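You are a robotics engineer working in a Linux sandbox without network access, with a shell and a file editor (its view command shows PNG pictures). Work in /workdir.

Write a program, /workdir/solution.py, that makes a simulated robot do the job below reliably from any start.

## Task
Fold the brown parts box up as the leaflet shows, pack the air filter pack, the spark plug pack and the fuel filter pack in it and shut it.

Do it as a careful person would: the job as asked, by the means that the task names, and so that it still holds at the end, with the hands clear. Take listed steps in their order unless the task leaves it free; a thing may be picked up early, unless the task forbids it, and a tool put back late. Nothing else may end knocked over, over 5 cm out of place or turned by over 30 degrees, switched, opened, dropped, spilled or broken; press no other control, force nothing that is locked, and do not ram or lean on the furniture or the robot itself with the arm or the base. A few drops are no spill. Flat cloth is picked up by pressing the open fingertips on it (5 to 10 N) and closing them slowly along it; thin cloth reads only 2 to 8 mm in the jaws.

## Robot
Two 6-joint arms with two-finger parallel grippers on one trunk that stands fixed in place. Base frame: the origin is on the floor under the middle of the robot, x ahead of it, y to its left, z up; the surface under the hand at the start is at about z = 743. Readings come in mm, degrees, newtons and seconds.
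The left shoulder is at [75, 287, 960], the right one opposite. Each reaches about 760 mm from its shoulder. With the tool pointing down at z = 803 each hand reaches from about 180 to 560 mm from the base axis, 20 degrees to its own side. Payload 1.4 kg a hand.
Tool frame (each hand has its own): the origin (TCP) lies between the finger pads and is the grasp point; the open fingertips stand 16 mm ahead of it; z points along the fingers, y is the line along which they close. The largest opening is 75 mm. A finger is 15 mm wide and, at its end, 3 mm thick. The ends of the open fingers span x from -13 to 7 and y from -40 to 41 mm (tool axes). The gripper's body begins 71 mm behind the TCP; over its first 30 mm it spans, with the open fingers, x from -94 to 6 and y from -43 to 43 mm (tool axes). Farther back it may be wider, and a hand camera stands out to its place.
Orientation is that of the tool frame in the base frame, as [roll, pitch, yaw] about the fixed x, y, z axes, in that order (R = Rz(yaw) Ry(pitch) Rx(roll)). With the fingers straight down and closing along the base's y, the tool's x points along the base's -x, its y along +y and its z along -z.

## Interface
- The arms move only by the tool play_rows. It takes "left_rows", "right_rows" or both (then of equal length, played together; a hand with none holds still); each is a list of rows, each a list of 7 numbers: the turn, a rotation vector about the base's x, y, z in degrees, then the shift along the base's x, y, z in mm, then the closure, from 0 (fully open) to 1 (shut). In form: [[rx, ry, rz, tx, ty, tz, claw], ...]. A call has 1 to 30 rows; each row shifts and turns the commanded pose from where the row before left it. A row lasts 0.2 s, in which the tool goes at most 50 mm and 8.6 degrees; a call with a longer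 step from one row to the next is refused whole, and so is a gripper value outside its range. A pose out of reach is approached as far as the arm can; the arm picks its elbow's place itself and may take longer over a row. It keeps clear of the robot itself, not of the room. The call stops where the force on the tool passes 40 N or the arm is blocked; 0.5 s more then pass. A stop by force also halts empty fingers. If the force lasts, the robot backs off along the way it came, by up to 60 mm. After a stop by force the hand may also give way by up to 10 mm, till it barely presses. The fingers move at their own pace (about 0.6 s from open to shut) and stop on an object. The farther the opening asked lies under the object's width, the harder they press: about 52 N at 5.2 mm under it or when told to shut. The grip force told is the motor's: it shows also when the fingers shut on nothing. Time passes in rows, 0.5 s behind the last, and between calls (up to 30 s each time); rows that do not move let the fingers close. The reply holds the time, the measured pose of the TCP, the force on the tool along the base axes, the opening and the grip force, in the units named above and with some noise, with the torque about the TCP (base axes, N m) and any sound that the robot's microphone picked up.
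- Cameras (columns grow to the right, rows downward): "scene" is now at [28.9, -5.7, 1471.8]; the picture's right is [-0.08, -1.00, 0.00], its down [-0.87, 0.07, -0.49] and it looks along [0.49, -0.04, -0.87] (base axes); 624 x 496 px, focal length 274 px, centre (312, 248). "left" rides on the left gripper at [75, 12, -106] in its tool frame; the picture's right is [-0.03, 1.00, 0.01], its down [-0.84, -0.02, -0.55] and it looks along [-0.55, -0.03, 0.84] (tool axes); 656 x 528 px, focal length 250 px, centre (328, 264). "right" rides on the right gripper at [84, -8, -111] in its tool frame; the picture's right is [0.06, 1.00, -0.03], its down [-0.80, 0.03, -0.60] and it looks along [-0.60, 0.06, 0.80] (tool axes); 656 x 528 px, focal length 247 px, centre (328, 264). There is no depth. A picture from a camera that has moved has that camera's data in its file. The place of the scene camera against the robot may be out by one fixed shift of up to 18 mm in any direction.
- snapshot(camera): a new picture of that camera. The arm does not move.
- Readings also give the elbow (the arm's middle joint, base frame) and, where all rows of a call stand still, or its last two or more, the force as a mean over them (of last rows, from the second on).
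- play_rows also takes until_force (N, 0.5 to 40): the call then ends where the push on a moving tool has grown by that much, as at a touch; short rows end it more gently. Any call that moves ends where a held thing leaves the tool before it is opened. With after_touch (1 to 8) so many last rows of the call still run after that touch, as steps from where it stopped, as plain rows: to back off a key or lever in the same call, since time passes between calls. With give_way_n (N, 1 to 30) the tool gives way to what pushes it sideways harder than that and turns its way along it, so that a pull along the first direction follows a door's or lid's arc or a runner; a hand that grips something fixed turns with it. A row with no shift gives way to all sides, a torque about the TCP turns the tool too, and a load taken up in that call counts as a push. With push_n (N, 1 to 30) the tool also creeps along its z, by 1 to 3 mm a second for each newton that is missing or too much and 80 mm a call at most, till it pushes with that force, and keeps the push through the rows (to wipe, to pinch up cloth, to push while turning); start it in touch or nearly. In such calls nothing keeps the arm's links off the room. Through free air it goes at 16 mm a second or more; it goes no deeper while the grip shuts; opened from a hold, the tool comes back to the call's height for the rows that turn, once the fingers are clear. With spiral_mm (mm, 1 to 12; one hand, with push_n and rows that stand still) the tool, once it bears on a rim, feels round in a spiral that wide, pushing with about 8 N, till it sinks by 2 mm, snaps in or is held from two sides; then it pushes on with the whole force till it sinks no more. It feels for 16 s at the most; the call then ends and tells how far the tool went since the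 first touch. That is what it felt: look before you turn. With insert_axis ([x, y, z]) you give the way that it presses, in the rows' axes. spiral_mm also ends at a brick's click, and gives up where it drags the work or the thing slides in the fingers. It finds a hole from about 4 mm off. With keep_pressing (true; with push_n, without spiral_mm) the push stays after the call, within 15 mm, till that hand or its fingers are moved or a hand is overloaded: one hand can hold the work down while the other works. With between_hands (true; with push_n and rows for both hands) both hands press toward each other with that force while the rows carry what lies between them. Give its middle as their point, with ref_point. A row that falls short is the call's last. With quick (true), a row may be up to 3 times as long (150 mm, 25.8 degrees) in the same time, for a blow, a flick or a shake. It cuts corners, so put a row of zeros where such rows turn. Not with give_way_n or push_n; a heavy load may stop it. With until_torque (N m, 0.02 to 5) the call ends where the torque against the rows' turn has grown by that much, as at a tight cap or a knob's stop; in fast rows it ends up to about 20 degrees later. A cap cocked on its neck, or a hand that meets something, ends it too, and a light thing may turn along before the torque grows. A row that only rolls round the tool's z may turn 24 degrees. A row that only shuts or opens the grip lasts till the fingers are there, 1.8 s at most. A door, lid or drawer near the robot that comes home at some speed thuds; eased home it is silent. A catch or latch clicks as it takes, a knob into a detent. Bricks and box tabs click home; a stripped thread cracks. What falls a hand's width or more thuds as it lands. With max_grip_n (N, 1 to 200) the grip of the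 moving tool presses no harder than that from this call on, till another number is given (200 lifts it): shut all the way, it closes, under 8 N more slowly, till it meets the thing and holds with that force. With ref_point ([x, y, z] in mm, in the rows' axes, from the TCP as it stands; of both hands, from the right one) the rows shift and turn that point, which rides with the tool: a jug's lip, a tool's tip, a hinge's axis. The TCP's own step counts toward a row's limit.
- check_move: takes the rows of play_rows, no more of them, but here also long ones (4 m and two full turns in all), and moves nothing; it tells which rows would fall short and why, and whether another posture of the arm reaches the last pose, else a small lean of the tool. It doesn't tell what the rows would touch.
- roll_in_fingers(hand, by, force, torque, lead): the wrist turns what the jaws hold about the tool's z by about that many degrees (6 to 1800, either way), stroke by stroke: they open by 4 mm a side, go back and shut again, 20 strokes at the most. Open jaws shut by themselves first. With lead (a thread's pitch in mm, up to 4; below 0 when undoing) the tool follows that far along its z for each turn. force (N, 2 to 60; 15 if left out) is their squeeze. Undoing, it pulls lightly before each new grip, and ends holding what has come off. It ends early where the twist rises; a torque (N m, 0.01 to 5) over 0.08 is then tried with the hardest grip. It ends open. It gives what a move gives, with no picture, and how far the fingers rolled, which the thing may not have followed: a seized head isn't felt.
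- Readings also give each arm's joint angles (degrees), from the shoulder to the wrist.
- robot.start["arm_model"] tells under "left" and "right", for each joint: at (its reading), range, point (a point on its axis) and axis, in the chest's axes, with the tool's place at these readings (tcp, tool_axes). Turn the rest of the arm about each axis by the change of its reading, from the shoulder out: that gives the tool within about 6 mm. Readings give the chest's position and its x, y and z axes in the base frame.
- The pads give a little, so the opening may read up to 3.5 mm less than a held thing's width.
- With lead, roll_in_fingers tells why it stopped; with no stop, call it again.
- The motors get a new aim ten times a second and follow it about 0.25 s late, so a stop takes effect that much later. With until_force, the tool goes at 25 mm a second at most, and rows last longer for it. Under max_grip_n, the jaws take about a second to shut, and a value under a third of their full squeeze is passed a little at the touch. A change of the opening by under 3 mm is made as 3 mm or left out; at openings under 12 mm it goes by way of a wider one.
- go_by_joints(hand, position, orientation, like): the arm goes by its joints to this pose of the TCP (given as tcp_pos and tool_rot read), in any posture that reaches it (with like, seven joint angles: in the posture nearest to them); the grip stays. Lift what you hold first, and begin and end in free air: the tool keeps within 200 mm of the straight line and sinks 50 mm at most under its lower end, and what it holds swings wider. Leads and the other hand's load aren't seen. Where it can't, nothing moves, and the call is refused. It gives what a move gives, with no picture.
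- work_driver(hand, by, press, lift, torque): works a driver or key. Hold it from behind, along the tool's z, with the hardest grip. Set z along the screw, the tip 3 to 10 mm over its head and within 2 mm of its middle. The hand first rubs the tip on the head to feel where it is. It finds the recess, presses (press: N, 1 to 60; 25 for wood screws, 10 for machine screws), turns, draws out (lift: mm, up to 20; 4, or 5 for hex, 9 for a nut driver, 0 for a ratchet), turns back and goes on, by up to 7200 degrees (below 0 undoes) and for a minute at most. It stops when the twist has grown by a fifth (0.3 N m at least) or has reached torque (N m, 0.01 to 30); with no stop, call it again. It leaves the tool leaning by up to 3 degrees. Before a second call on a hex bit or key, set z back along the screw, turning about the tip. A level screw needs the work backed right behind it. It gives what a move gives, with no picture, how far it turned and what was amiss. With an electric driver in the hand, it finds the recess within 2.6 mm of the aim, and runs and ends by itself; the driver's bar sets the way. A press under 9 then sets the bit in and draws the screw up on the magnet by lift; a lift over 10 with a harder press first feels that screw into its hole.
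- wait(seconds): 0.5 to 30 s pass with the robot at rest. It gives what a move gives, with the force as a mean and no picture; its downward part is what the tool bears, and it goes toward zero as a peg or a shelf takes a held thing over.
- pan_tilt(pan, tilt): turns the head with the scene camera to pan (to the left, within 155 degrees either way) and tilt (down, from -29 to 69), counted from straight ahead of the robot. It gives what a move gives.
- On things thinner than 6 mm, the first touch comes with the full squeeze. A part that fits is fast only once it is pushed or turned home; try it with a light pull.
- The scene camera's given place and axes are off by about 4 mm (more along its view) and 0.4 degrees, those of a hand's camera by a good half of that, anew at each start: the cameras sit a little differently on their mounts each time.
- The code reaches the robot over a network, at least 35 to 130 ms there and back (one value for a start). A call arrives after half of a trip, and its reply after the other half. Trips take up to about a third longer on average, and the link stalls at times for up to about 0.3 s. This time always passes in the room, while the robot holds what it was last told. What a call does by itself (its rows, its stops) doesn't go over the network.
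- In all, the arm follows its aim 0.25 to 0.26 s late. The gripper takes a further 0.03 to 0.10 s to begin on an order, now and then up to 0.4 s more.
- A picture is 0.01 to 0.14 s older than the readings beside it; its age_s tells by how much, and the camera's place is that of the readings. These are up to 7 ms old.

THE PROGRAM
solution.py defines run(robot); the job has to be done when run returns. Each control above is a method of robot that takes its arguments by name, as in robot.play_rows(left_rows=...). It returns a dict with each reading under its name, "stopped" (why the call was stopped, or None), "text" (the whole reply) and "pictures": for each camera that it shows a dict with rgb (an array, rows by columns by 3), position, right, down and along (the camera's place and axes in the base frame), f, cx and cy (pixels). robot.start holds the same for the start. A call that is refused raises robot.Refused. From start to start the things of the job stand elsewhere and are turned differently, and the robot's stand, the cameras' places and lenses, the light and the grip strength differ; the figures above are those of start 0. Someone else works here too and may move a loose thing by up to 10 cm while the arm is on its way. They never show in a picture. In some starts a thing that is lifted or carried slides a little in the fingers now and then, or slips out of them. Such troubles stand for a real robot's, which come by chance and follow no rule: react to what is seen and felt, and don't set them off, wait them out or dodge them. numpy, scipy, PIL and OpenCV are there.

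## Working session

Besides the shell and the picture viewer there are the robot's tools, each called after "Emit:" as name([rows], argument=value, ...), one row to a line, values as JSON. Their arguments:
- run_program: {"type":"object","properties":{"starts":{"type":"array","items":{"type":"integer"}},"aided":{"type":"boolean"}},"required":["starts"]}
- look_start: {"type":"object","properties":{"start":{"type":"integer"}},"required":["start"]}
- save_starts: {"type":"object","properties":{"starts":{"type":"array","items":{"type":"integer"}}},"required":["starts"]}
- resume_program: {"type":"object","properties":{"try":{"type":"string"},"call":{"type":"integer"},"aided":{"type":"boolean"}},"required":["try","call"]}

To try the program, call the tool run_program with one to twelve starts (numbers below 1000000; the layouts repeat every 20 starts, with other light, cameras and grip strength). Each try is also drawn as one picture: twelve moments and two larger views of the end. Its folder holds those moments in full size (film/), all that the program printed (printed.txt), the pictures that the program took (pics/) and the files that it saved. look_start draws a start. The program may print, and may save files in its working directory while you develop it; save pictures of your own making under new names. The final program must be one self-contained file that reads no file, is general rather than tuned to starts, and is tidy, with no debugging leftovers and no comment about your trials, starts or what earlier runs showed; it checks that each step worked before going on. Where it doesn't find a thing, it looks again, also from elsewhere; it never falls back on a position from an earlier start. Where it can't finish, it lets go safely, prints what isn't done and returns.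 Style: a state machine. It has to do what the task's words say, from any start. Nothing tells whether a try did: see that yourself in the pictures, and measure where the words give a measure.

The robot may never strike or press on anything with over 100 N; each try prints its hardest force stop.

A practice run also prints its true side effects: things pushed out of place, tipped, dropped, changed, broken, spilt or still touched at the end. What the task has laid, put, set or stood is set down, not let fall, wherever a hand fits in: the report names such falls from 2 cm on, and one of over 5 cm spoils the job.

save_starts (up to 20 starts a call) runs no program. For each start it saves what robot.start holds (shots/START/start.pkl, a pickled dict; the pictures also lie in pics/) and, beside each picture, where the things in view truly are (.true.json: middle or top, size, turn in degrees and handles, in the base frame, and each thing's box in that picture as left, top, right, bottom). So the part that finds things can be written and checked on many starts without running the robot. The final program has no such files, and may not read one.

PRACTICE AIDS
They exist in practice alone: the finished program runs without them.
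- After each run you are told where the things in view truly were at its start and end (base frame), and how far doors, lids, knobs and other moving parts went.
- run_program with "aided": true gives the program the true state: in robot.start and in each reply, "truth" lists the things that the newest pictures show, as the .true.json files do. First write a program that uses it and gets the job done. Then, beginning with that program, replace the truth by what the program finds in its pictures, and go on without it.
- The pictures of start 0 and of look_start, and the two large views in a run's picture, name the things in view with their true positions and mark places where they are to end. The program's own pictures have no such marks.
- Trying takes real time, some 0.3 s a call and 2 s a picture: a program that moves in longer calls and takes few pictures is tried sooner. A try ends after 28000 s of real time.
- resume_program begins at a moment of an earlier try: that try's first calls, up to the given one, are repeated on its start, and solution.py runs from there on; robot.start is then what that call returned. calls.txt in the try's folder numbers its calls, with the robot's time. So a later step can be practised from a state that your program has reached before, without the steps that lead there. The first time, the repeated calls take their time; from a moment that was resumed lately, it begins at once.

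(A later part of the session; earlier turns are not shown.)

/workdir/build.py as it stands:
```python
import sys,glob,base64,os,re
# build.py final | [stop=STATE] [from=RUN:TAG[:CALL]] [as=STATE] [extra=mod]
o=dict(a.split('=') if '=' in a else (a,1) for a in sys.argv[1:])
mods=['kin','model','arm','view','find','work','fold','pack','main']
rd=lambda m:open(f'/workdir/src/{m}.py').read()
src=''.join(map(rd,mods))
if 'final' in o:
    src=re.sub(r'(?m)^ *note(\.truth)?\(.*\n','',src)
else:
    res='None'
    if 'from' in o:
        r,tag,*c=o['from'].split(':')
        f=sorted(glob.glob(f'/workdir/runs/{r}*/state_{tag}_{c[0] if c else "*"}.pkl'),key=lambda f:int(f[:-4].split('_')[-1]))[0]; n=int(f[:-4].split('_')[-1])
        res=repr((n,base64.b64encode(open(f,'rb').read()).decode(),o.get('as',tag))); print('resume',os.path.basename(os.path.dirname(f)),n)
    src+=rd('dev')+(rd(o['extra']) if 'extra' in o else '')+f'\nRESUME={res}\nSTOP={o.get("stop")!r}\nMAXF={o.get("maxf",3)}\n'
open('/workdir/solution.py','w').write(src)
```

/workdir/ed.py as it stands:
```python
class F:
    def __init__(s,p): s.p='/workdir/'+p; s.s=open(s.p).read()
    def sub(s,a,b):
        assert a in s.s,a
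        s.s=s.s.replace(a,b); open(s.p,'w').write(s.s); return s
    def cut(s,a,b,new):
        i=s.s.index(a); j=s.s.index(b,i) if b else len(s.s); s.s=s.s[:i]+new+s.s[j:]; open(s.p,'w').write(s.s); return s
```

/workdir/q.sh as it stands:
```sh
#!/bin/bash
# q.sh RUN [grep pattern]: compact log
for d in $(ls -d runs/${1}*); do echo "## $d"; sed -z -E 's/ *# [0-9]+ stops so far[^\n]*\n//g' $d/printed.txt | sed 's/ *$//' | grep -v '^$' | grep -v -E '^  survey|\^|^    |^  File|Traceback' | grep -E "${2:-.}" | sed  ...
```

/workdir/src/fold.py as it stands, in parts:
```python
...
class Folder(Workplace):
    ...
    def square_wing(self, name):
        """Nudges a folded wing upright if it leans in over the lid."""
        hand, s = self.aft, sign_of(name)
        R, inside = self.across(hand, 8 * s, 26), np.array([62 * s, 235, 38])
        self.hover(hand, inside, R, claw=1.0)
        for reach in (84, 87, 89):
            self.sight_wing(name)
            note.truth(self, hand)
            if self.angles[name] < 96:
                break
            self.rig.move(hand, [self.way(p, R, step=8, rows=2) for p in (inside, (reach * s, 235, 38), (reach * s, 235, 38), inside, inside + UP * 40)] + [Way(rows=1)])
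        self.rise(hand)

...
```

View /workdir/tmp/a.png

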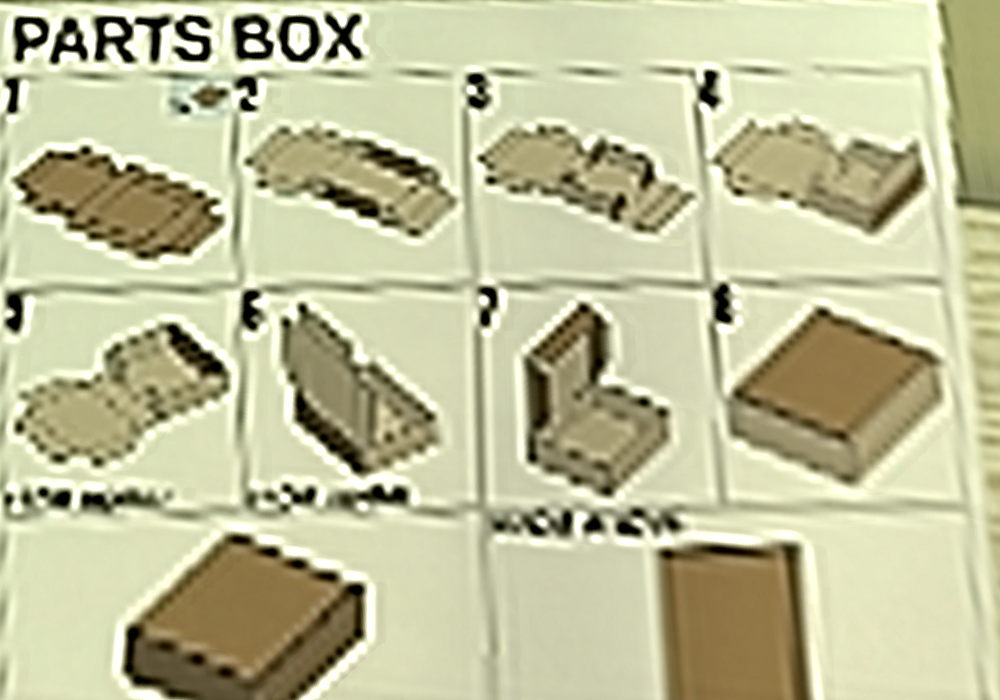

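```bash
cd /workdir && python3 - <<'E'
from ed import F
F('src/fold.py').sub('for reach in (84, 87, 89):','for reach in (86, 89, 91, 93):').sub('if self.angles[name] < 96:','if self.angles[name] < 93:')
E
python3 build.py maxf=4 && python3 dry.py 390 -85 0 | tail -1; rm -rf src_bak094; cp -r src src_bak094; df -h . | tail -1
```

```text
['sides:1961>pry:1374', 'ears:1971>pry:1374', 'front:1987>pry:1374', 'wings:2031>pry:1374', 'wings:2031>pry:1374', 'press:2058']
/dev/vda        252G  8.7G   73G  11% /
```

Emit:
run_program(starts=[50,51,52,54,55,57,59,82,98,100,101,103], aided=true)

```text
start 50: the program ran to its end; ended at 1126 s after 825 calls; force stops 0; side effects: none; picture: runs/094_start50/film.png
truly, at the start (base frame, mm): brown parts box middle [455.0, -155.0, 732.0], turned -29.0 degrees; air filter pack middle [441.0, 268.0, 741.0], turned 13.0 degrees; brown parts box inside top [456.0, -153.0, 734.0], turned -29.0 degrees; spark plug pack middle [217.0, -262.0, 742.0], turned 57.0 degrees; fuel filter pack middle [426.0, -541.0, 742.0], turned -12.0 degrees; brown parts box inner wall middle [373.0, -301.0, 732.0], turned to -0.0 degrees (shut 90.0, open 0.0); brown parts box wall top middle [387.0, -275.0, 732.0], turned to -0.0 degrees (shut 90.0, open 0.0); brown parts box left side middle [347.0, -94.0, 732.0], turned to 0.0 degrees (shut 90.0, open 0.0); brown parts box left front ear middle [295.0, -188.0, 732.0], turned to -0.0 degrees (shut 90.0, open 0.0); brown parts box front wall middle [402.0, -249.0, 732.0], turned to -0.0 degrees (shut 90.0, open 0.0); brown parts box left back ear middle [400.0, -1.0, 732.0], turned to 0.0 degrees (shut 90.0, open 0.0); brown parts box right front ear middle [509.0, -309.0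, 732.0], turned to -0.0 degrees (shut 90.0, open 0.0); brown parts box left lid wing middle [462.0, 88.0, 732.0], turned to 0.0 degrees (shut 90.0, open 0.0); brown parts box back wall middle [508.0, -60.0, 732.0], turned to -0.0 degrees (shut 90.0, open 0.0); brown parts box right side middle [562.0, -215.0, 732.0], turned to 0.0 degrees (shut 90.0, open 0.0); brown parts box lid middle [558.0, 30.0, 732.0], turned to 0.0 degrees (shut 90.0, open 0.0)
truly, at the end (base frame, mm): brown parts box wall top middle [398.0, -159.0, 785.0], turned to 88.8 degrees (shut 90.0, open 0.0); brown parts box front wall middle [398.0, -162.0, 759.0], turned to 89.5 degrees (shut 90.0, open 0.0); brown parts box inner wall middle [398.0, -155.0, 759.0], turned to 90.5 degrees (shut 90.0, open 0.0); brown parts box left side middle [304.0, -77.0, 759.0], turned to 89.7 degrees (shut 90.0, open 0.0); brown parts box left lid wing middle [310.0, -73.0, 761.0], turned to 93.7 degrees (shut 90.0, open 0.0); brown parts box lid middle [401.0, -73.0, 782.0], turned to 94.7 degrees (shut 90.0, open 0.0)
truly, parts that move: brown parts box inner wall turns from 90 (shut) to 0 (open) degrees: -0 at the start, -0 to 108.6 on the way, 90.5 at the end; brown parts box wall top turns from 90 (shut) to 0 (open) degrees: -0 at the start, -0.1 to 97.2 on the way, 88.8 at the end; brown parts box left side turns from 90 (shut) to 0 (open) degrees: 0 at the start, 0 to 143.4 on the way, 89.7 at the end; brown parts box left front ear turns from 90 (shut) to 0 (open) degrees: -0 at the start, -19.5 to 160.7 on the way, 89.6 at the end; brown parts box front wall turns from 90 (shut) to 0 (open) degrees: -0 at the start, -0.6 to 90.5 on the way, 89.5 at the end; brown parts box left back ear turns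 from 90 (shut) to 0 (open) degrees: 0 at the start, -19.4 to 162.4 on the way, 89.6 at the end; brown parts box right front ear turns from 90 (shut) to 0 (open) degrees: -0 at the start, -26.3 to 161 on the way, 89.6 at the end; brown parts box left lid wing turns from 90 (shut) to 0 (open) degrees: 0 at the start, 0 to 172 on the way, 93.7 at the end

start 51: the program ran to its end; ended at 1050 s after 779 calls; force stops 0; side effects: none; picture: runs/094_start51/film.png
truly, at the start (base frame, mm): brown parts box middle [351.0, -48.0, 742.0], turned -15.0 degrees; air filter pack middle [449.0, -318.0, 752.0], turned -47.0 degrees; brown parts box inside top [352.0, -46.0, 743.0], turned -15.0 degrees; spark plug pack middle [287.0, -309.0, 752.0], turned 77.0 degrees; fuel filter pack middle [343.0, 340.0, 752.0], turned 141.0 degrees; brown parts box left back ear middle [260.0, 87.0, 742.0], turned to 0.0 degrees (shut 90.0, open 0.0); brown parts box left side middle [232.0, -17.0, 742.0], turned to 0.0 degrees (shut 90.0, open 0.0); brown parts box back wall middle [379.0, 57.0, 742.0], turned to -0.0 degrees (shut 90.0, open 0.0); brown parts box left lid wing middle [297.0, 188.0, 742.0], turned to 0.0 degrees (shut 90.0, open 0.0); brown parts box inner wall middle [309.0, -210.0, 742.0], turned to -0.0 degrees (shut 90.0, open 0.0); brown parts box wall top middle [316.0, -182.0, 742.0], turned to -0.0 degrees (shut 90.0, open 0.0); brown parts box front wall middle [324.0, -153.0, 742.0], turned to -0.0 degrees (shut 90.0, open 0.0); brown parts box lid middle [405.0, 156.0, 742.0], turned to 0.0 degrees (shut 90.0, open 0.0); brown parts box left front ear middle [205.0, -121.0, 742.0], turned to -0.0 degrees (shut 90.0, open 0.0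); brown parts box right front ear middle [443.0, -183.0, 742.0], turned to -0.0 degrees (shut 90.0, open 0.0); brown parts box right back ear middle [498.0, 25.0, 742.0], turned to 0.0 degrees (shut 90.0, open 0.0)
truly, at the end (base frame, mm): brown parts box wall top middle [388.0, -161.0, 795.0], turned to 89.5 degrees (shut 90.0, open 0.0); brown parts box front wall middle [388.0, -164.0, 768.0], turned to 89.5 degrees (shut 90.0, open 0.0); brown parts box inner wall middle [388.0, -157.0, 769.0], turned to 89.7 degrees (shut 90.0, open 0.0); brown parts box left side middle [296.0, -77.0, 768.0], turned to 89.7 degrees (shut 90.0, open 0.0); brown parts box left lid wing middle [300.0, -73.0, 771.0], turned to 89.8 degrees (shut 90.0, open 0.0); brown parts box lid middle [392.0, -75.0, 791.0], turned to 94.7 degrees (shut 90.0, open 0.0); green shorts middle [402.0, -785.0, 767.0], its own corners (two of the hem, then the upper outer ends) [[445.0, -824.0, 742.0], [442.0, -697.0, 741.0], [443.0, -756.0, 753.0], [491.0, -787.0, 742.0]], the middle of its top edge [429.0, -645.0, 774.0], 24% lying open; brown parts box right side middle [489.0, -87.0, 768.0], turned to 89.7 degrees (shut 90.0, open 0.0)
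truly, parts that move: brown parts box left back ear turns from 90 (shut) to 0 (open) degrees: 0 at the start, -23.4 to 164 on the way, 89.5 at the end; brown parts box left side turns from 90 (shut) to 0 (open) degrees: 0 at the start, 0 to 145.1 on the way, 89.7 at the end; brown parts box back wall turns from 90 (shut) to 0 (open) degrees: -0 at the start, -2.7 to 90.5 on the way, 87.8 at the end; brown parts box left lid wing turns from 90 (shut) to 0 (open) degrees: 0 at the start, 0 to 172 on the way, 89.8 at the end; brown parts box inner wall turns from 90 (shut) to 0 (open) degrees: -0 at the start, -0.1 to 108.2 on the way, 89.7 at the end; brown parts box wall top turns from 90 (shut) to 0 (open) degrees: -0 at the start, -0.1 to 97.8 on the way, 89.5 at the end; brown parts box front wall turns from 90 (shut) to 0 (open) degrees: -0 at the start, -0 to 90.5 on the way, 89.5 at the end; brown parts box lid turns from 90 (shut) to 0 (open) degrees: 0 at the start, -1 to 94.7 on the way, 94.7 at the end

start 52: the program ran to its end; ended at 1048 s after 764 calls; force stops 0; side effects: none; picture: runs/094_start52/film.png
truly, at the start (base frame, mm): brown parts box middle [380.0, -8.0, 751.0], turned 16.0 degrees; air filter pack middle [324.0, -358.0, 761.0], turned 1.0 degrees; brown parts box inside top [379.0, -6.0, 753.0], turned 16.0 degrees; spark plug pack middle [443.0, -247.0, 762.0], turned -145.0 degrees; fuel filter pack middle [264.0, 397.0, 762.0], turned -62.0 degrees; brown parts box back wall middle [350.0, 97.0, 751.0], turned to -0.0 degrees (shut 90.0, open 0.0); brown parts box lid middle [322.0, 196.0, 751.0], turned to 0.0 degrees (shut 90.0, open 0.0); brown parts box inner wall middle [426.0, -169.0, 751.0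], turned to -0.0 degrees (shut 90.0, open 0.0); brown parts box left back ear middle [232.0, 62.0, 751.0], turned to 0.0 degrees (shut 90.0, open 0.0); brown parts box wall top middle [418.0, -140.0, 751.0], turned to -0.0 degrees (shut 90.0, open 0.0); brown parts box left front ear middle [291.0, -145.0, 751.0], turned to -0.0 degrees (shut 90.0, open 0.0); brown parts box left lid wing middle [213.0, 168.0, 751.0], turned to 0.0 degrees (shut 90.0, open 0.0); brown parts box front wall middle [410.0, -112.0, 751.0], turned to -0.0 degrees (shut 90.0, open 0.0); brown parts box right back ear middle [468.0, 130.0, 751.0], turned to 0.0 degrees (shut 90.0, open 0.0); brown parts box right lid wing middle [429.0, 230.0, 751.0], turned to 0.0 degrees (shut 90.0, open 0.0); brown parts box left side middle [261.0, -41.0, 751.0], turned to 0.0 degrees (shut 90.0, open 0.0)
truly, at the end (base frame, mm): brown parts box wall top middle [398.0, -172.0, 804.0], turned to 88.9 degrees (shut 90.0, open 0.0); brown parts box front wall middle [398.0, -175.0, 778.0], turned to 89.5 degrees (shut 90.0, open 0.0); brown parts box inner wall middle [398.0, -168.0, 778.0], turned to 90.4 degrees (shut 90.0, open 0.0); brown parts box left side middle [302.0, -93.0, 778.0], turned to 89.7 degrees (shut 90.0, open 0.0); brown parts box left lid wing middle [308.0, -89.0, 781.0], turned to 94.2 degrees (shut 90.0, open 0.0); brown parts box lid middle [398.0, -86.0, 801.0], turned to 94.6 degrees (shut 90.0, open 0.0)
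truly, parts that move: brown parts box back wall turns from 90 (shut) to 0 (open) degrees: -0 at the start, -1.8 to 90.5 on the way, 87.8 at the end; brown parts box lid turns from 90 (shut) to 0 (open) degrees: 0 at the start, -1.2 to 94.6 on the way, 94.6 at the end; brown parts box inner wall turns from 90 (shut) to 0 (open) degrees: -0 at the start, -0 to 108.9 on the way, 90.4 at the end; brown parts box left back ear turns from 90 (shut) to 0 (open) degrees: 0 at the start, -15.2 to 163.5 on the way, 89.6 at the end; brown parts box wall top turns from 90 (shut) to 0 (open) degrees: -0 at the start, -0.1 to 97.2 on the way, 88.9 at the end; brown parts box left front ear turns from 90 (shut) to 0 (open) degrees: -0 at the start, -15.3 to 158.2 on the way, 89.6 at the end; brown parts box left lid wing turns from 90 (shut) to 0 (open) degrees: 0 at the start, 0 to 172 on the way, 94.2 at the end; brown parts box front wall turns from 90 (shut) to 0 (open) degrees: -0 at the start, -1.1 to 90.5 on the way, 89.5 at the end

start 54: the program ran to its end; ended at 1054 s after 772 calls; force stops 0; side effects: none; picture: runs/094_start54/film.png
truly, at the start (base frame, mm): brown parts box middle [394.0, -10.0, 742.0], turned 3.0 degrees; air filter pack middle [302.0, -405.0, 753.0], turned -97.0 degrees; brown parts box inside top [394.0, -8.0, 744.0], turned 3.0 degrees; spark plug pack middle [470.0, -269.0, 753.0], turned -16.0 degrees; fuel filter pack middle [348.0, 380.0, 753.0], turned -24.0 degrees; brown parts box inner wall middle [403.0, -177.0, 742.0], turned to -0.0 degrees (shut 90.0, open 0.0); brown parts box wall top middle [402.0, -148.0, 742.0], turned to -0.0 degrees (shut 90.0, open 0.0); brown parts box left front ear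 middle [277.0, -124.0, 742.0], turned to -0.0 degrees (shut 90.0, open 0.0); brown parts box front wall middle [400.0, -118.0, 742.0], turned to -0.0 degrees (shut 90.0, open 0.0); brown parts box left back ear middle [265.0, 91.0, 742.0], turned to 0.0 degrees (shut 90.0, open 0.0); brown parts box left side middle [271.0, -16.0, 742.0], turned to 0.0 degrees (shut 90.0, open 0.0); brown parts box back wall middle [388.0, 98.0, 742.0], turned to -0.0 degrees (shut 90.0, open 0.0); brown parts box right front ear middle [523.0, -110.0, 742.0], turned to -0.0 degrees (shut 90.0, open 0.0); brown parts box left lid wing middle [270.0, 198.0, 742.0], turned to 0.0 degrees (shut 90.0, open 0.0); brown parts box lid middle [382.0, 201.0, 742.0], turned to 0.0 degrees (shut 90.0, open 0.0); brown parts box right side middle [517.0, -3.0, 742.0], turned to 0.0 degrees (shut 90.0, open 0.0)
truly, at the end (base frame, mm): brown parts box wall top middle [393.0, -170.0, 796.0], turned to 88.7 degrees (shut 90.0, open 0.0); brown parts box front wall middle [393.0, -173.0, 769.0], turned to 89.5 degrees (shut 90.0, open 0.0); brown parts box inner wall middle [393.0, -166.0, 770.0], turned to 90.5 degrees (shut 90.0, open 0.0); brown parts box left side middle [299.0, -87.0, 769.0], turned to 89.7 degrees (shut 90.0, open 0.0); brown parts box left lid wing middle [304.0, -83.0, 772.0], turned to 90.2 degrees (shut 90.0, open 0.0); brown parts box lid middle [396.0, -85.0, 792.0], turned to 94.5 degrees (shut 90.0, open 0.0)
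truly, parts that move: brown parts box inner wall turns from 90 (shut) to 0 (open) degrees: -0 at the start, -0 to 110 on the way, 90.5 at the end; brown parts box wall top turns from 90 (shut) to 0 (open) degrees: -0 at the start, -1.9 to 97.2 on the way, 88.7 at the end; brown parts box left front ear turns from 90 (shut) to 0 (open) degrees: -0 at the start, -22.3 to 158.8 on the way, 89.6 at the end; brown parts box front wall turns from 90 (shut) to 0 (open) degrees: -0 at the start, -0.1 to 90.5 on the way, 89.5 at the end; brown parts box left back ear turns from 90 (shut) to 0 (open) degrees: 0 at the start, -22.2 to 161.7 on the way, 89.7 at the end; brown parts box left side turns from 90 (shut) to 0 (open) degrees: 0 at the start, 0 to 144.5 on the way, 89.7 at the end; brown parts box back wall turns from 90 (shut) to 0 (open) degrees: -0 at the start, -5 to 90.5 on the way, 87.9 at the end; brown parts box right front ear turns from 90 (shut) to 0 (open) degrees: -0 at the start, -30.2 to 161.1 on the way, 89.6 at the end

start 55: the program ran to its end; ended at 1052 s after 788 calls; force stops 0; side effects: none; picture: runs/094_start55/film.png
truly, at the start (base frame, mm): brown parts box middle [437.0, 137.0, 741.0], turned -156.0 degrees; air filter pack middle [510.0, -293.0, 751.0], turned -103.0 degrees; brown parts box inside top [438.0, 135.0, 742.0], turned -156.0 degrees; spark plug pack middle [555.0, 339.0, 751.0], turned 97.0 degrees; fuel filter pack middle [357.0, -278.0, 751.0], turned 117.0 degrees; brown parts box front wall middle [393.0, 236.0, 741.0], turned to -0.0 degrees (shut 90.0, open 0.0); brown parts box wall top middle [381.0, 263.0, 741.0], turned to -0.0 degrees (shut 90.0, open 0.0); brown parts box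 inner wall middle [370.0, 290.0, 741.0], turned to -0.0 degrees (shut 90.0, open 0.0); brown parts box right front ear middle [281.0, 186.0, 741.0], turned to -0.0 degrees (shut 90.0, open 0.0); brown parts box right side middle [325.0, 87.0, 741.0], turned to 0.0 degrees (shut 90.0, open 0.0); brown parts box left front ear middle [506.0, 285.0, 741.0], turned to -0.0 degrees (shut 90.0, open 0.0); brown parts box right lid wing middle [421.0, -105.0, 741.0], turned to 0.0 degrees (shut 90.0, open 0.0); brown parts box left side middle [550.0, 187.0, 741.0], turned to 0.0 degrees (shut 90.0, open 0.0); brown parts box right back ear middle [368.0, -11.0, 741.0], turned to 0.0 degrees (shut 90.0, open 0.0); brown parts box back wall middle [481.0, 38.0, 741.0], turned to -0.0 degrees (shut 90.0, open 0.0); brown parts box left back ear middle [593.0, 88.0, 741.0], turned to 0.0 degrees (shut 90.0, open 0.0)
truly, at the end (base frame, mm): brown parts box middle [414.0, 114.0, 741.0], turned -175.0 degrees; brown parts box wall top middle [407.0, 193.0, 794.0], turned to 88.8 degrees (shut 90.0, open 0.0); brown parts box front wall middle [407.0, 196.0, 767.0], turned to 89.5 degrees (shut 90.0, open 0.0); brown parts box inner wall middle [407.0, 189.0, 768.0], turned to 90.5 degrees (shut 90.0, open 0.0); brown parts box lid flap middle [408.0, 184.0, 766.0], turned to 85.3 degrees (shut 90.0, open 0.0); brown parts box right side middle [318.0, 106.0, 767.0], turned to 89.7 degrees (shut 90.0, open 0.0); brown parts box right lid wing middle [324.0, 102.0, 770.0], turned to 92.6 degrees (shut 90.0, open 0.0); brown parts box lid middle [415.0, 107.0, 791.0], turned to 94.5 degrees (shut 90.0, open 0.0); brown parts box left side middle [510.0, 123.0, 767.0], turned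 to 89.7 degrees (shut 90.0, open 0.0); brown parts box right back ear middle [354.0, 30.0, 767.0], turned to 89.6 degrees (shut 90.0, open 0.0)
truly, parts that move: brown parts box front wall turns from 90 (shut) to 0 (open) degrees: -0 at the start, -0.1 to 90.5 on the way, 89.5 at the end; brown parts box wall top turns from 90 (shut) to 0 (open) degrees: -0 at the start, -0.1 to 97.2 on the way, 88.8 at the end; brown parts box inner wall turns from 90 (shut) to 0 (open) degrees: -0 at the start, -0 to 110.2 on the way, 90.5 at the end; brown parts box right front ear turns from 90 (shut) to 0 (open) degrees: -0 at the start, -18.4 to 158.7 on the way, 89.6 at the end; brown parts box right side turns from 90 (shut) to 0 (open) degrees: 0 at the start, 0 to 143.1 on the way, 89.7 at the end; brown parts box left front ear turns from 90 (shut) to 0 (open) degrees: -0 at the start, -11.5 to 158.8 on the way, 89.6 at the end; brown parts box right lid wing turns from 90 (shut) to 0 (open) degrees: 0 at the start, 0 to 172 on the way, 92.6 at the end; brown parts box left side turns from 90 (shut) to 0 (open) degrees: 0 at the start, 0 to 140.2 on the way, 89.7 at the end

start 57: the program ran to its end; ended at 1078 s after 792 calls; force stops 0; side effects: none; picture: runs/094_start57/film.png
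truly, at the start (base frame, mm): brown parts box middle [505.0, 17.0, 745.0], turned 53.0 degrees; air filter pack middle [387.0, -386.0, 754.0], turned 50.0 degrees; brown parts box inside top [504.0, 18.0, 747.0], turned 53.0 degrees; spark plug pack middle [574.0, -274.0, 756.0], turned 158.0 degrees; fuel filter pack middle [582.0, 317.0, 755.0], turned 85.0 degrees; brown parts box left side middle [431.0, -81.0, 745.0], turned to 0.0 degrees (shut 90.0, open 0.0); brown parts box left lid wing middle [266.0, 57.0, 745.0], turned to 0.0 degrees (shut 90.0, open 0.0); brown parts box left back ear middle [345.0, -16.0, 745.0], turned to 0.0 degrees (shut 90.0, open 0.0); brown parts box left front ear middle [517.0, -146.0, 745.0], turned to -0.0 degrees (shut 90.0, open 0.0); brown parts box lid middle [336.0, 144.0, 745.0], turned to -0.0 degrees (shut 90.0, open 0.0); brown parts box lid flap middle [258.0, 204.0, 745.0], turned to -0.0 degrees (shut 90.0, open 0.0); brown parts box back wall middle [418.0, 82.0, 745.0], turned to -0.0 degrees (shut 90.0, open 0.0); brown parts box right lid wing middle [401.0, 236.0, 745.0], turned to 0.0 degrees (shut 90.0, open 0.0); brown parts box front wall middle [591.0, -48.0, 745.0], turned to -0.0 degrees (shut 90.0, open 0.0); brown parts box wall top middle [615.0, -66.0, 745.0], turned to -0.0 degrees (shut 90.0, open 0.0); brown parts box right back ear middle [493.0, 180.0, 745.0], turned to 0.0 degrees (shut 90.0, open 0.0)
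truly, at the end (base frame, mm): brown parts box wall top middle [407.0, -163.0, 798.0], turned to 88.8 degrees (shut 90.0, open 0.0); brown parts box front wall middle [407.0, -167.0, 772.0], turned to 89.5 degrees (shut 90.0, open 0.0); brown parts box inner wall middle [407.0, -159.0, 772.0], turned to 90.4 degrees (shut 90.0, open 0.0); brown parts box left side middle [311.0, -84.0, 772.0], turned to 89.7 degrees (shut 90.0, open 0.0); brown parts box left lid wing middle [316.0, -80.0, 774.0], turned to 91.9 degrees (shut 90.0, open 0.0); brown parts box lid middle [408.0, -78.0, 795.0], turned to 94.7 degrees (shut 90.0, open 0.0)
truly, parts that move: brown parts box left side turns from 90 (shut) to 0 (open) degrees: 0 at the start, 0 to 144.9 on the way, 89.7 at the end; brown parts box left lid wing turns from 90 (shut) to 0 (open) degrees: 0 at the start, 0 to 172 on the way, 91.9 at the end; brown parts box left back ear turns from 90 (shut) to 0 (open) degrees: 0 at the start, -23.2 to 161.8 on the way, 89.6 at the end; brown parts box left front ear turns from 90 (shut) to 0 (open) degrees: -0 at the start, -23.2 to 159.5 on the way, 89.6 at the end; brown parts box lid turns from 90 (shut) to 0 (open) degrees: -0 at the start, -0.6 to 94.7 on the way, 94.7 at the end; brown parts box lid flap turns from 90 (shut) to 0 (open) degrees: -0 at the start, -0 to 117.8 on the way, 85.1 at the end; brown parts box back wall turns from 90 (shut) to 0 (open) degrees: -0 at the start, -0.1 to 90.5 on the way, 87.8 at the end; brown parts box right lid wing turns from 90 (shut) to 0 (open) degrees: 0 at the start, 0 to 172 on the way, 90.8 at the end

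start 59: the program ran to its end; ended at 893 s after 607 calls; force stops 0; side effects: none; picture: runs/094_start59/film.png
truly, at the start (base frame, mm): brown parts box middle [452.0, -132.0, 732.0], turned -39.0 degrees; air filter pack middle [517.0, 266.0, 741.0], turned -61.0 degrees; brown parts box inside top [453.0, -131.0, 733.0], turned -39.0 degrees; spark plug pack middle [562.0, -315.0, 743.0], turned 72.0 degrees; fuel filter pack middle [436.0, -462.0, 743.0], turned -67.0 degrees; brown parts box inner wall middle [346.0, -262.0, 732.0], turned to -0.0 degrees (shut 90.0, open 0.0); brown parts box left side middle [356.0, -54.0, 732.0], turned to 0.0 degrees (shut 90.0, open 0.0); brown parts box wall top middle [365.0, -239.0, 732.0], turned to -0.0 degrees (shut 90.0, open 0.0); brown parts box front wall middle [384.0, -216.0, 732.0], turned to -0.0 degrees (shut 90.0, open 0.0); brown parts box left front ear middle [289.0, -138.0, 732.0], turned to -0.0 degrees (shut 90.0, open 0.0); brown parts box left back ear middle [424.0, 29.0, 732.0], turned to 0.0 degrees (shut 90.0, open 0.0); brown parts box right front ear middle [480.0, -293.0, 732.0], turned to -0.0 degrees (shut 90.0, open 0.0); brown parts box left lid wing middle [499.0, 106.0, 732.0], turned to 0.0 degrees (shut 90.0, open 0.0); brown parts box back wall middle [520.0, -48.0, 732.0], turned to -0.0 degrees (shut 90.0, open 0.0); brown parts box right side middle [548.0, -209.0, 732.0], turned to 0.0 degrees (shut 90.0, open 0.0); brown parts box lid middle [585.0, 32.0, 732.0], turned to 0.0 degrees (shut 90.0, open 0.0)
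truly, at the end (base frame, mm): brown parts box middle [418.0, -93.0, 732.0], turned -9.0 degrees; air filter pack middle [413.0, -95.0, 744.0], turned -99.0 degrees; brown parts box inside top [418.0, -91.0, 733.0], turned -9.0 degrees; spark plug pack middle [363.0, -85.0, 746.0], turned 81.0 degrees; fuel filter pack middle [473.0, -102.0, 746.0], turned 81.0 degrees; brown parts box wall top middle [405.0, -171.0, 785.0], turned to 89.9 degrees (shut 90.0, open 0.0); brown parts box front wall middle [404.0, -174.0, 758.0], turned to 89.5 degrees (shut 90.0, open 0.0); brown parts box inner wall middle [406.0, -167.0, 759.0], turned to 89.3 degrees (shut 90.0, open 0.0); brown parts box left lid wing middle [342.0, 137.0, 732.0], turned to 0.1 degrees (shut 90.0, open 0.0); brown parts box lid flap middle [468.0, 212.0, 732.0], turned to 0.1 degrees (shut 90.0, open 0.0); brown parts box left side middle [322.0, -77.0, 758.0], turned to 89.2 degrees (shut 90.0, open 0.0); brown parts box lid middle [452.0, 115.0, 732.0], turned to 0.0 degrees (shut 90.0, open 0.0); brown parts box right side middle [513.0, -109.0, 758.0], turned to 89.2 degrees (shut 90.0, open 0.0)
truly, parts that move: brown parts box inner wall turns from 90 (shut) to 0 (open) degrees: -0 at the start, -0 to 108.9 on the way, 89.3 at the end; brown parts box left side turns from 90 (shut) to 0 (open) degrees: 0 at the start, 0 to 144.9 on the way, 89.2 at the end; brown parts box wall top turns from 90 (shut) to 0 (open) degrees: -0 at the start, -0.1 to 97.4 on the way, 89.9 at the end; brown parts box front wall turns from 90 (shut) to 0 (open) degrees: -0 at the start, -0.1 to 90.5 on the way, 89.5 at the end; brown parts box left front ear turns from 90 (shut) to 0 (open) degrees: -0 at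 the start, -23.3 to 163.1 on the way, 89.6 at the end; brown parts box left back ear turns from 90 (shut) to 0 (open) degrees: 0 at the start, -23.3 to 163.6 on the way, 88.8 at the end; brown parts box right front ear turns from 90 (shut) to 0 (open) degrees: -0 at the start, -8.1 to 157.9 on the way, 89.6 at the end; brown parts box left lid wing turns from 90 (shut) to 0 (open) degrees: 0 at the start, 0 to 0.1 on the way, 0.1 at the end

start 82: the program ran to its end; ended at 1036 s after 781 calls; force stops 0; side effects: none; picture: runs/094_start82/film.png
truly, at the start (base frame, mm): brown parts box middle [278.0, 39.0, 735.0], turned 13.0 degrees; air filter pack middle [335.0, 443.0, 745.0], turned -150.0 degrees; brown parts box inside top [278.0, 41.0, 737.0], turned 13.0 degrees; spark plug pack middle [331.0, -286.0, 746.0], turned 20.0 degrees; fuel filter pack middle [225.0, -218.0, 746.0], turned 167.0 degrees; brown parts box inner wall middle [315.0, -124.0, 735.0], turned to -0.0 degrees (shut 90.0, open 0.0); brown parts box wall top middle [308.0, -96.0, 735.0], turned to -0.0 degrees (shut 90.0, open 0.0); brown parts box front wall middle [302.0, -66.0, 735.0], turned to -0.0 degrees (shut 90.0, open 0.0); brown parts box left front ear middle [182.0, -92.0, 735.0], turned to -0.0 degrees (shut 90.0, open 0.0); brown parts box right front ear middle [422.0, -39.0, 735.0], turned to -0.0 degrees (shut 90.0, open 0.0); brown parts box back wall middle [255.0, 145.0, 735.0], turned to -0.0 degrees (shut 90.0, open 0.0); brown parts box right back ear middle [375.0, 171.0, 735.0], turned to 0.0 degrees (shut 90.0, open 0.0); brown parts box right side middle [399.0, 66.0, 735.0], turned to 0.0 degrees (shut 90.0, open 0.0);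 brown parts box lid middle [232.0, 245.0, 735.0], turned to 0.0 degrees (shut 90.0, open 0.0); brown parts box right lid wing middle [342.0, 273.0, 735.0], turned to 0.0 degrees (shut 90.0, open 0.0); brown parts box left side middle [158.0, 12.0, 735.0], turned to 0.0 degrees (shut 90.0, open 0.0)
truly, at the end (base frame, mm): brown parts box wall top middle [365.0, -163.0, 788.0], turned to 88.7 degrees (shut 90.0, open 0.0); brown parts box front wall middle [365.0, -167.0, 762.0], turned to 89.5 degrees (shut 90.0, open 0.0); brown parts box inner wall middle [366.0, -159.0, 762.0], turned to 90.6 degrees (shut 90.0, open 0.0); brown parts box lid flap middle [366.0, -155.0, 763.0], turned to 86.5 degrees (shut 90.0, open 0.0); brown parts box left side middle [277.0, -75.0, 762.0], turned to 89.5 degrees (shut 90.0, open 0.0); brown parts box left lid wing middle [283.0, -71.0, 766.0], turned to 92.6 degrees (shut 90.0, open 0.0); brown parts box lid middle [374.0, -78.0, 787.0], turned to 93.3 degrees (shut 90.0, open 0.0); green shorts middle [359.0, -784.0, 761.0], its own corners (two of the hem, then the upper outer ends) [[402.0, -822.0, 735.0], [399.0, -696.0, 735.0], [401.0, -755.0, 746.0], [449.0, -786.0, 735.0]], the middle of its top edge [385.0, -644.0, 767.0], 24% lying open; brown parts box right lid wing middle [465.0, -91.0, 766.0], turned to 92.3 degrees (shut 90.0, open 0.0)
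truly, parts that move: brown parts box inner wall turns from 90 (shut) to 0 (open) degrees: -0 at the start, -0 to 110.4 on the way, 90.6 at the end; brown parts box wall top turns from 90 (shut) to 0 (open) degrees: -0 at the start, -0.1 to 101.9 on the way, 88.7 at the end; brown parts box front wall turns from 90 (shut) to 0 (open) degrees: -0 at the start, -0.1 to 90.5 on the way, 89.5 at the end; brown parts box left front ear turns from 90 (shut) to 0 (open) degrees: -0 at the start, -22.5 to 158.9 on the way, 89.6 at the end; brown parts box right front ear turns from 90 (shut) to 0 (open) degrees: -0 at the start, -27.9 to 161.1 on the way, 89.6 at the end; brown parts box back wall turns from 90 (shut) to 0 (open) degrees: -0 at the start, -0.1 to 90.5 on the way, 87.9 at the end; brown parts box right back ear turns from 90 (shut) to 0 (open) degrees: 0 at the start, -27.9 to 163.4 on the way, 89.4 at the end; brown parts box right side turns from 90 (shut) to 0 (open) degrees: 0 at the start, 0 to 146.9 on the way, 89.5 at the end

start 98: the program ran to its end; ended at 1095 s after 818 calls; force stops 0; side effects: none; picture: runs/094_start98/film.png
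truly, at the start (base frame, mm): brown parts box middle [504.0, 94.0, 750.0], turned 141.0 degrees; air filter pack middle [493.0, -242.0, 760.0], turned -1.0 degrees; brown parts box inside top [503.0, 92.0, 751.0], turned 141.0 degrees; spark plug pack middle [369.0, 368.0, 760.0], turned 145.0 degrees; fuel filter pack middle [285.0, -296.0, 760.0], turned 102.0 degrees; brown parts box lid flap middle [308.0, -146.0, 750.0], turned to 0.0 degrees (shut 90.0, open 0.0); brown parts box lid middle [370.0, -70.0, 750.0], turned to 0.0 degrees (shut 90.0, open 0.0); brown parts box right lid wing middle [281.0, -2.0, 750.0], turned to 0.0 degrees (shut 90.0, open 0.0); brown parts box left lid wing middle [456.0, -144.0, 750.0], turned to 0.0 degrees (shut 90.0, open 0.0); brown parts box right back ear middle [340.0, 88.0, 750.0], turned to 0.0 degrees (shut 90.0, open 0.0); brown parts box back wall middle [435.0, 10.0, 750.0], turned to -0.0 degrees (shut 90.0, open 0.0); brown parts box right side middle [408.0, 172.0, 750.0], turned to 0.0 degrees (shut 90.0, open 0.0); brown parts box left back ear middle [531.0, -67.0, 750.0], turned to 0.0 degrees (shut 90.0, open 0.0); brown parts box right front ear middle [476.0, 255.0, 750.0], turned to -0.0 degrees (shut 90.0, open 0.0); brown parts box front wall middle [572.0, 178.0, 750.0], turned to -0.0 degrees (shut 90.0, open 0.0); brown parts box left side middle [599.0, 16.0, 750.0], turned to 0.0 degrees (shut 90.0, open 0.0)
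truly, at the end (base frame, mm): brown parts box middle [404.0, 67.0, 750.0], turned 177.0 degrees; brown parts box wall top middle [408.0, 145.0, 803.0], turned to 89.5 degrees (shut 90.0, open 0.0); brown parts box front wall middle [408.0, 149.0, 777.0], turned to 89.5 degrees (shut 90.0, open 0.0); brown parts box inner wall middle [408.0, 142.0, 777.0], turned to 89.7 degrees (shut 90.0, open 0.0); brown parts box lid flap middle [408.0, 137.0, 774.0], turned to 85.5 degrees (shut 90.0, open 0.0); brown parts box right side middle [308.0, 72.0, 777.0], turned to 89.7 degrees (shut 90.0, open 0.0); brown parts box right lid wing middle [313.0, 67.0, 779.0], turned to 93.7 degrees (shut 90.0, open 0.0); brown parts box lid middle [404.0, 60.0, 800.0], turned to 94.4 degrees (shut 90.0, open 0.0)
truly, parts that move: brown parts box lid flap turns from 90 (shut) to 0 (open) degrees: 0 at the start, 0 to 120.5 on the way, 85.5 at the end; brown parts box lid turns from 90 (shut) to 0 (open) degrees: 0 at the start, -0.5 to 94.4 on the way, 94.4 at the end; brown parts box right lid wing turns from 90 (shut) to 0 (open) degrees: 0 at the start, 0 to 172 on the way, 93.7 at the end; brown parts box left lid wing turns from 90 (shut) to 0 (open) degrees: 0 at the start, 0 to 172 on the way, 92.6 at the end; brown parts box right back ear turns from 90 (shut) to 0 (open) degrees: 0 at the start, -22.3 to 162.6 on the way, 90 at the end; brown parts box back wall turns from 90 (shut) to 0 (open) degrees: -0 at the start, -0.1 to 90.5 on the way, 88.1 at the end; brown parts box right side turns from 90 (shut) to 0 (open) degrees: 0 at the start, 0 to 144.5 on the way, 89.7 at the end; brown parts box left back ear turns from 90 (shut) to 0 (open) degrees: 0 at the start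, -31.5 to 163.1 on the way, 89.4 at the end

start 100: the program ran to its end; ended at 1020 s after 764 calls; force stops 0; side effects: none; picture: runs/094_start100/film.png
truly, at the start (base frame, mm): brown parts box middle [376.0, -61.0, 744.0], turned 11.0 degrees; air filter pack middle [496.0, 367.0, 753.0], turned 2.0 degrees; brown parts box inside top [376.0, -60.0, 746.0], turned 11.0 degrees; spark plug pack middle [508.0, -373.0, 756.0], turned -12.0 degrees; fuel filter pack middle [581.0, -200.0, 754.0], turned -77.0 degrees; brown parts box left back ear middle [236.0, 22.0, 744.0], turned to 0.0 degrees (shut 90.0, open 0.0); brown parts box left lid wing middle [226.0, 129.0, 744.0], turned to 0.0 degrees (shut 90.0, open 0.0); brown parts box back wall middle [356.0, 45.0, 744.0], turned to -0.0 degrees (shut 90.0, open 0.0); brown parts box lid middle [338.0, 147.0, 744.0], turned to 0.0 degrees (shut 90.0, open 0.0); brown parts box left side middle [255.0, -84.0, 744.0], turned to 0.0 degrees (shut 90.0, open 0.0); brown parts box left front ear middle [275.0, -189.0, 744.0], turned to -0.0 degrees (shut 90.0, open 0.0); brown parts box front wall middle [396.0, -168.0, 744.0], turned to -0.0 degrees (shut 90.0, open 0.0); brown parts box wall top middle [401.0, -197.0, 744.0], turned to -0.0 degrees (shut 90.0, open 0.0); brown parts box inner wall middle [407.0, -226.0, 744.0], turned to -0.0 degrees (shut 90.0, open 0.0); brown parts box lid flap middle [320.0, 243.0, 744.0], turned to 0.0 degrees (shut 90.0, open 0.0); brown parts box right back ear middle [477.0, 67.0, 744.0], turned to 0.0 degrees (shut 90.0, open 0.0)
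truly, at the end (base frame, mm): brown parts box wall top middle [392.0, -148.0, 797.0], turned to 88.4 degrees (shut 90.0, open 0.0); brown parts box front wall middle [392.0, -151.0, 771.0], turned to 89.5 degrees (shut 90.0, open 0.0); brown parts box inner wall middle [392.0, -144.0, 771.0], turned to 90.8 degrees (shut 90.0, open 0.0); brown parts box left side middle [296.0, -68.0, 771.0], turned to 89.7 degrees (shut 90.0, open 0.0); brown parts box left lid wing middle [301.0, -64.0, 773.0], turned to 92.0 degrees (shut 90.0, open 0.0); brown parts box lid middle [393.0, -62.0, 794.0], turned to 94.7 degrees (shut 90.0, open 0.0)
truly, parts that move: brown parts box left back ear turns from 90 (shut) to 0 (open) degrees: 0 at the start, -23.5 to 162.8 on the way, 89.6 at the end; brown parts box left lid wing turns from 90 (shut) to 0 (open) degrees: 0 at the start, 0 to 172 on the way, 92 at the end; brown parts box back wall turns from 90 (shut) to 0 (open) degrees: -0 at the start, -0.4 to 90.5 on the way, 87.8 at the end; brown parts box lid turns from 90 (shut) to 0 (open) degrees: 0 at the start, -1.1 to 94.7 on the way, 94.7 at the end; brown parts box left side turns from 90 (shut) to 0 (open) degrees: 0 at the start, 0 to 145 on the way, 89.7 at the end; brown parts box left front ear turns from 90 (shut) to 0 (open) degrees: -0 at the start, -23.6 to 159.6 on the way, 89.6 at the end; brown parts box front wall turns from 90 (shut) to 0 (open) degrees: -0 at the start, -1.1 to 90.5 on the way, 89.5 at the end; brown parts box wall top turns from 90 (shut) to 0 (open) degrees: -0 at the start, -0.1 to 90 on the way, 88.4 at the end

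start 101: the program ran to its end; ended at 948 s after 710 calls; force stops 0; side effects: none; picture: runs/094_start101/film.png
truly, at the start (base frame, mm): brown parts box middle [324.0, -103.0, 734.0], turned 2.0 degrees; air filter pack middle [324.0, -352.0, 743.0], turned 176.0 degrees; brown parts box inside top [324.0, -101.0, 735.0], turned 2.0 degrees; spark plug pack middle [484.0, -377.0, 745.0], turned -32.0 degrees; fuel filter pack middle [420.0, 356.0, 744.0], turned -130.0 degrees; brown parts box back wall middle [321.0, 6.0, 734.0], turned to -0.0 degrees (shut 90.0, open 0.0); brown parts box left back ear middle [198.0, 2.0, 734.0], turned to 0.0 degrees (shut 90.0, open 0.0); brown parts box lid middle [318.0, 109.0, 734.0], turned to 0.0 degrees (shut 90.0, open 0.0); brown parts box left lid wing middle [205.0, 109.0, 734.0], turned to 0.0 degrees (shut 90.0, open 0.0); brown parts box left side middle [201.0, -106.0, 734.0], turned to 0.0 degrees (shut 90.0, open 0.0); brown parts box right back ear middle [444.0, 8.0, 734.0], turned to 0.0 degrees (shut 90.0, open 0.0); brown parts box right lid wing middle [430.0, 115.0, 734.0], turned to 0.0 degrees (shut 90.0, open 0.0); brown parts box wall top middle [327.0, -241.0, 734.0], turned to -0.0 degrees (shut 90.0, open 0.0); brown parts box inner wall middle [328.0, -270.0, 734.0], turned to -0.0 degrees (shut 90.0, open 0.0); brown parts box front wall middle [327.0, -211.0, 734.0], turned to -0.0 degrees (shut 90.0, open 0.0); brown parts box lid flap middle [315.0, 207.0, 734.0], turned to 0.0 degrees (shut 90.0, open 0.0)
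truly, at the end (base frame, mm): brown parts box wall top middle [397.0, -164.0, 787.0], turned to 89.0 degrees (shut 90.0, open 0.0); brown parts box front wall middle [397.0, -167.0, 761.0], turned to 89.5 degrees (shut 90.0, open 0.0); brown parts box inner wall middle [397.0, -160.0, 761.0], turned to 90.2 degrees (shut 90.0, open 0.0); brown parts box left side middle [302.0, -83.0, 761.0], turned to 89.5 degrees (shut 90.0, open 0.0); brown parts box left lid wing middle [307.0, -79.0, 764.0], turned to 89.2 degrees (shut 90.0, open 0.0); brown parts box lid middle [399.0, -79.0, 785.0], turned to 93.7 degrees (shut 90.0, open 0.0)
truly, parts that move: brown parts box back wall turns from 90 (shut) to 0 (open) degrees: -0 at the start, -0.7 to 90.5 on the way, 88 at the end; brown parts box left back ear turns from 90 (shut) to 0 (open) degrees: 0 at the start, -15.3 to 161.5 on the way, 89.9 at the end; brown parts box lid turns from 90 (shut) to 0 (open) degrees: 0 at the start, -0.8 to 93.7 on the way, 93.7 at the end; brown parts box left lid wing turns from 90 (shut) to 0 (open) degrees: 0 at the start, 0 to 172 on the way, 89.2 at the end; brown parts box left side turns from 90 (shut) to 0 (open) degrees: 0 at the start, 0 to 142.1 on the way, 89.5 at the end; brown parts box right back ear turns from 90 (shut) to 0 (open) degrees: 0 at the start, -24 to 172 on the way, 89.4 at the end; brown parts box right lid wing turns from 90 (shut) to 0 (open) degrees: 0 at the start, 0 to 167 on the way, 88 at the end; brown parts box wall top turns from 90 (shut) to 0 (open) degrees: -0 at the start, -0 to 97.6 on the way, 89 at the end

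start 103: the program ran to its end; ended at 1255 s after 913 calls; force stops 0; side effects: none; picture: runs/094_start103/film.png
truly, at the start (base frame, mm): brown parts box middle [356.0, 110.0, 736.0], turned 2.0 degrees; air filter pack middle [517.0, -268.0, 746.0], turned -11.0 degrees; brown parts box inside top [356.0, 112.0, 738.0], turned 2.0 degrees; spark plug pack middle [203.0, 450.0, 747.0], turned 28.0 degrees; fuel filter pack middle [347.0, -137.0, 747.0], turned -49.0 degrees; brown parts box left back ear middle [228.0, 213.0, 736.0], turned to 0.0 degrees (shut 90.0, open 0.0); brown parts box back wall middle [351.0, 219.0, 736.0], turned to -0.0 degrees (shut 90.0, open 0.0); brown parts box left side middle [233.0, 105.0, 736.0], turned to 0.0 degrees (shut 90.0, open 0.0); brown parts box left lid wing middle [234.0, 320.0, 736.0], turned to 0.0 degrees (shut 90.0, open 0.0); brown parts box lid middle [347.0, 321.0, 736.0], turned to 0.0 degrees (shut 90.0, open 0.0); brown parts box left front ear middle [238.0, -2.0, 736.0], turned to -0.0 degrees (shut 90.0, open 0.0); brown parts box front wall middle [360.0, 2.0, 736.0], turned to -0.0 degrees (shut 90.0, open 0.0); brown parts box right back ear middle [474.0, 223.0, 736.0], turned to 0.0 degrees (shut 90.0, open 0.0); brown parts box right side middle [479.0, 116.0, 736.0], turned to 0.0 degrees (shut 90.0, open 0.0); brown parts box wall top middle [362.0, -28.0, 736.0], turned to -0.0 degrees (shut 90.0, open 0.0); brown parts box right lid wing middle [459.0, 330.0, 736.0], turned to 0.0 degrees (shut 90.0, open 0.0)
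truly, at the end (base frame, mm): brown parts box wall top middle [401.0, -167.0, 790.0], turned to 88.7 degrees (shut 90.0, open 0.0); brown parts box front wall middle [401.0, -170.0, 763.0], turned to 89.5 degrees (shut 90.0, open 0.0); brown parts box inner wall middle [401.0, -163.0, 764.0], turned to 90.5 degrees (shut 90.0, open 0.0); brown parts box left side middle [307.0, -86.0, 763.0], turned to 89.7 degrees (shut 90.0, open 0.0); brown parts box left lid wing middle [313.0, -81.0, 766.0], turned to 93.5 degrees (shut 90.0, open 0.0); brown parts box lid middle [403.0, -81.0, 786.0], turned to 94.7 degrees (shut 90.0, open 0.0)
truly, parts that move: brown parts box left back ear turns from 90 (shut) to 0 (open) degrees: 0 at the start, -19.9 to 164 on the way, 89.6 at the end; brown parts box back wall turns from 90 (shut) to 0 (open) degrees: -0 at the start, -0.4 to 90.5 on the way, 87.8 at the end; brown parts box left side turns from 90 (shut) to 0 (open) degrees: 0 at the start, 0 to 143.6 on the way, 89.7 at the end; brown parts box left lid wing turns from 90 (shut) to 0 (open) degrees: 0 at the start, 0 to 172 on the way, 93.5 at the end; brown parts box lid turns from 90 (shut) to 0 (open) degrees: 0 at the start, -0.7 to 94.7 on the way, 94.7 at the end; brown parts box left front ear turns from 90 (shut) to 0 (open) degrees: -0 at the start, -19.9 to 159.7 on the way, 89.6 at the end; brown parts box front wall turns from 90 (shut) to 0 (open) degrees: -0 at the start, -0.1 to 90.5 on the way, 89.5 at the end; brown parts box right back ear turns from 90 (shut) to 0 (open) degrees: 0 at the start, -17.5 to 165.7 on the way, 89.4 at the end
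```

```bash
cd /workdir && W=150 ./q.sh 094 '##|Trouble|limit|FINAL|Error'
```

```text
## runs/094_start100
!! Trouble clear 35 the fuel is not between the fingers move_pack pick
FINAL done bear-=90 wing-=92 back=88 lid=95 side-=90 fear-=90 front=90 rim=88 inner=91 flap=85 bear+=89 wing+=91 fear+=90 side+=90
## runs/094_start101
FINAL done back=88 bear-=90 lid=94 wing-=89 side-=90 bear+=89 wing+=88 rim=89 inner=90 front=90 flap=86 fear-=90 fear+=90 side+=90
## runs/094_start103
!! Trouble pack 627 the fuel is not between the fingers box_pack move_pack pick
FINAL done bear-=90 back=88 side-=90 wing-=94 lid=95 fear-=90 front=90 bear+=89 side+=90 rim=89 wing+=92 flap=85 inner=90 fear+=90
## runs/094_start50
!! Trouble clear 32 the air has slipped out of the fingers move_pack check_hold
!! Trouble pack 518 the air is not seen to lie in its place in the box box_pack
FINAL done inner=90 rim=89 side-=90 fear-=90 front=90 bear-=90 fear+=90 wing-=94 back=88 side+=90 lid=95 flap=85 bear+=89 wing+=92
## runs/094_start51
!! Trouble clear 55 the spark has slipped out of the fingers move_pack check_hold
FINAL done bear-=90 side-=90 back=88 wing-=90 inner=90 rim=90 front=90 lid=95 fear-=90 fear+=90 bear+=89 flap=85 side+=90 wing+=93
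## runs/094_start52
FINAL done back=88 lid=95 inner=90 bear-=90 rim=89 fear-=90 wing-=94 front=90 bear+=89 wing+=91 side-=90 flap=85 side+=90 fear+=90
## runs/094_start54
!! Trouble ears 237 the ear bear- has stuck at 41 degrees g fold_ear
FINAL done inner=90 rim=89 fear-=90 front=90 bear-=90 side-=90 back=88 fear+=90 wing-=90 lid=94 side+=90 flap=85 wing+=92 bear+=89
## runs/094_start55
!! Trouble pack 484 the air is not seen to lie in its place in the box box_pack
FINAL done front=90 rim=89 inner=90 fear-=90 side-=90 fear+=90 wing-=93 side+=90 bear-=90 back=88 bear+=89 lid=94 flap=85 wing+=92
## runs/094_start57
!! Trouble pack 481 the air is not between the fingers box_pack move_pack pick
FINAL done side-=90 wing-=92 bear-=90 fear-=90 lid=95 flap=85 back=88 wing+=91 front=90 rim=89 bear+=89 side+=90 fear+=90 inner=90
## runs/094_start59
!! Trouble wings 562 the left hand cannot reach [564 108 754] pry move track
!! Trouble wings 580 the left hand cannot reach [564 109 754] pry move track
!! Trouble wings 591 the left hand cannot reach [565 113 754] pry move track
!! Trouble wings 602 the left hand cannot reach [563 113 754] pry move track
FINAL wings inner=89 side-=89 rim=90 front=90 fear-=90 bear-=89 fear+=90 wing-=0 back=-0 side+=89 lid=0 bear+=89 flap=0 wing+=6
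## runs/094_start82
!! Trouble pack 484 the spark is not between the fingers box_pack move_pack pick
FINAL done inner=91 rim=89 front=90 fear-=90 fear+=90 back=88 bear+=89 side+=90 lid=93 wing+=92 side-=90 flap=86 bear-=90 wing-=93
## runs/094_start98
FINAL done flap=86 lid=94 wing-=94 wing+=93 bear-=90 back=88 side-=90 bear+=89 fear-=90 front=90 side+=90 fear+=90 rim=90 inner=90
```

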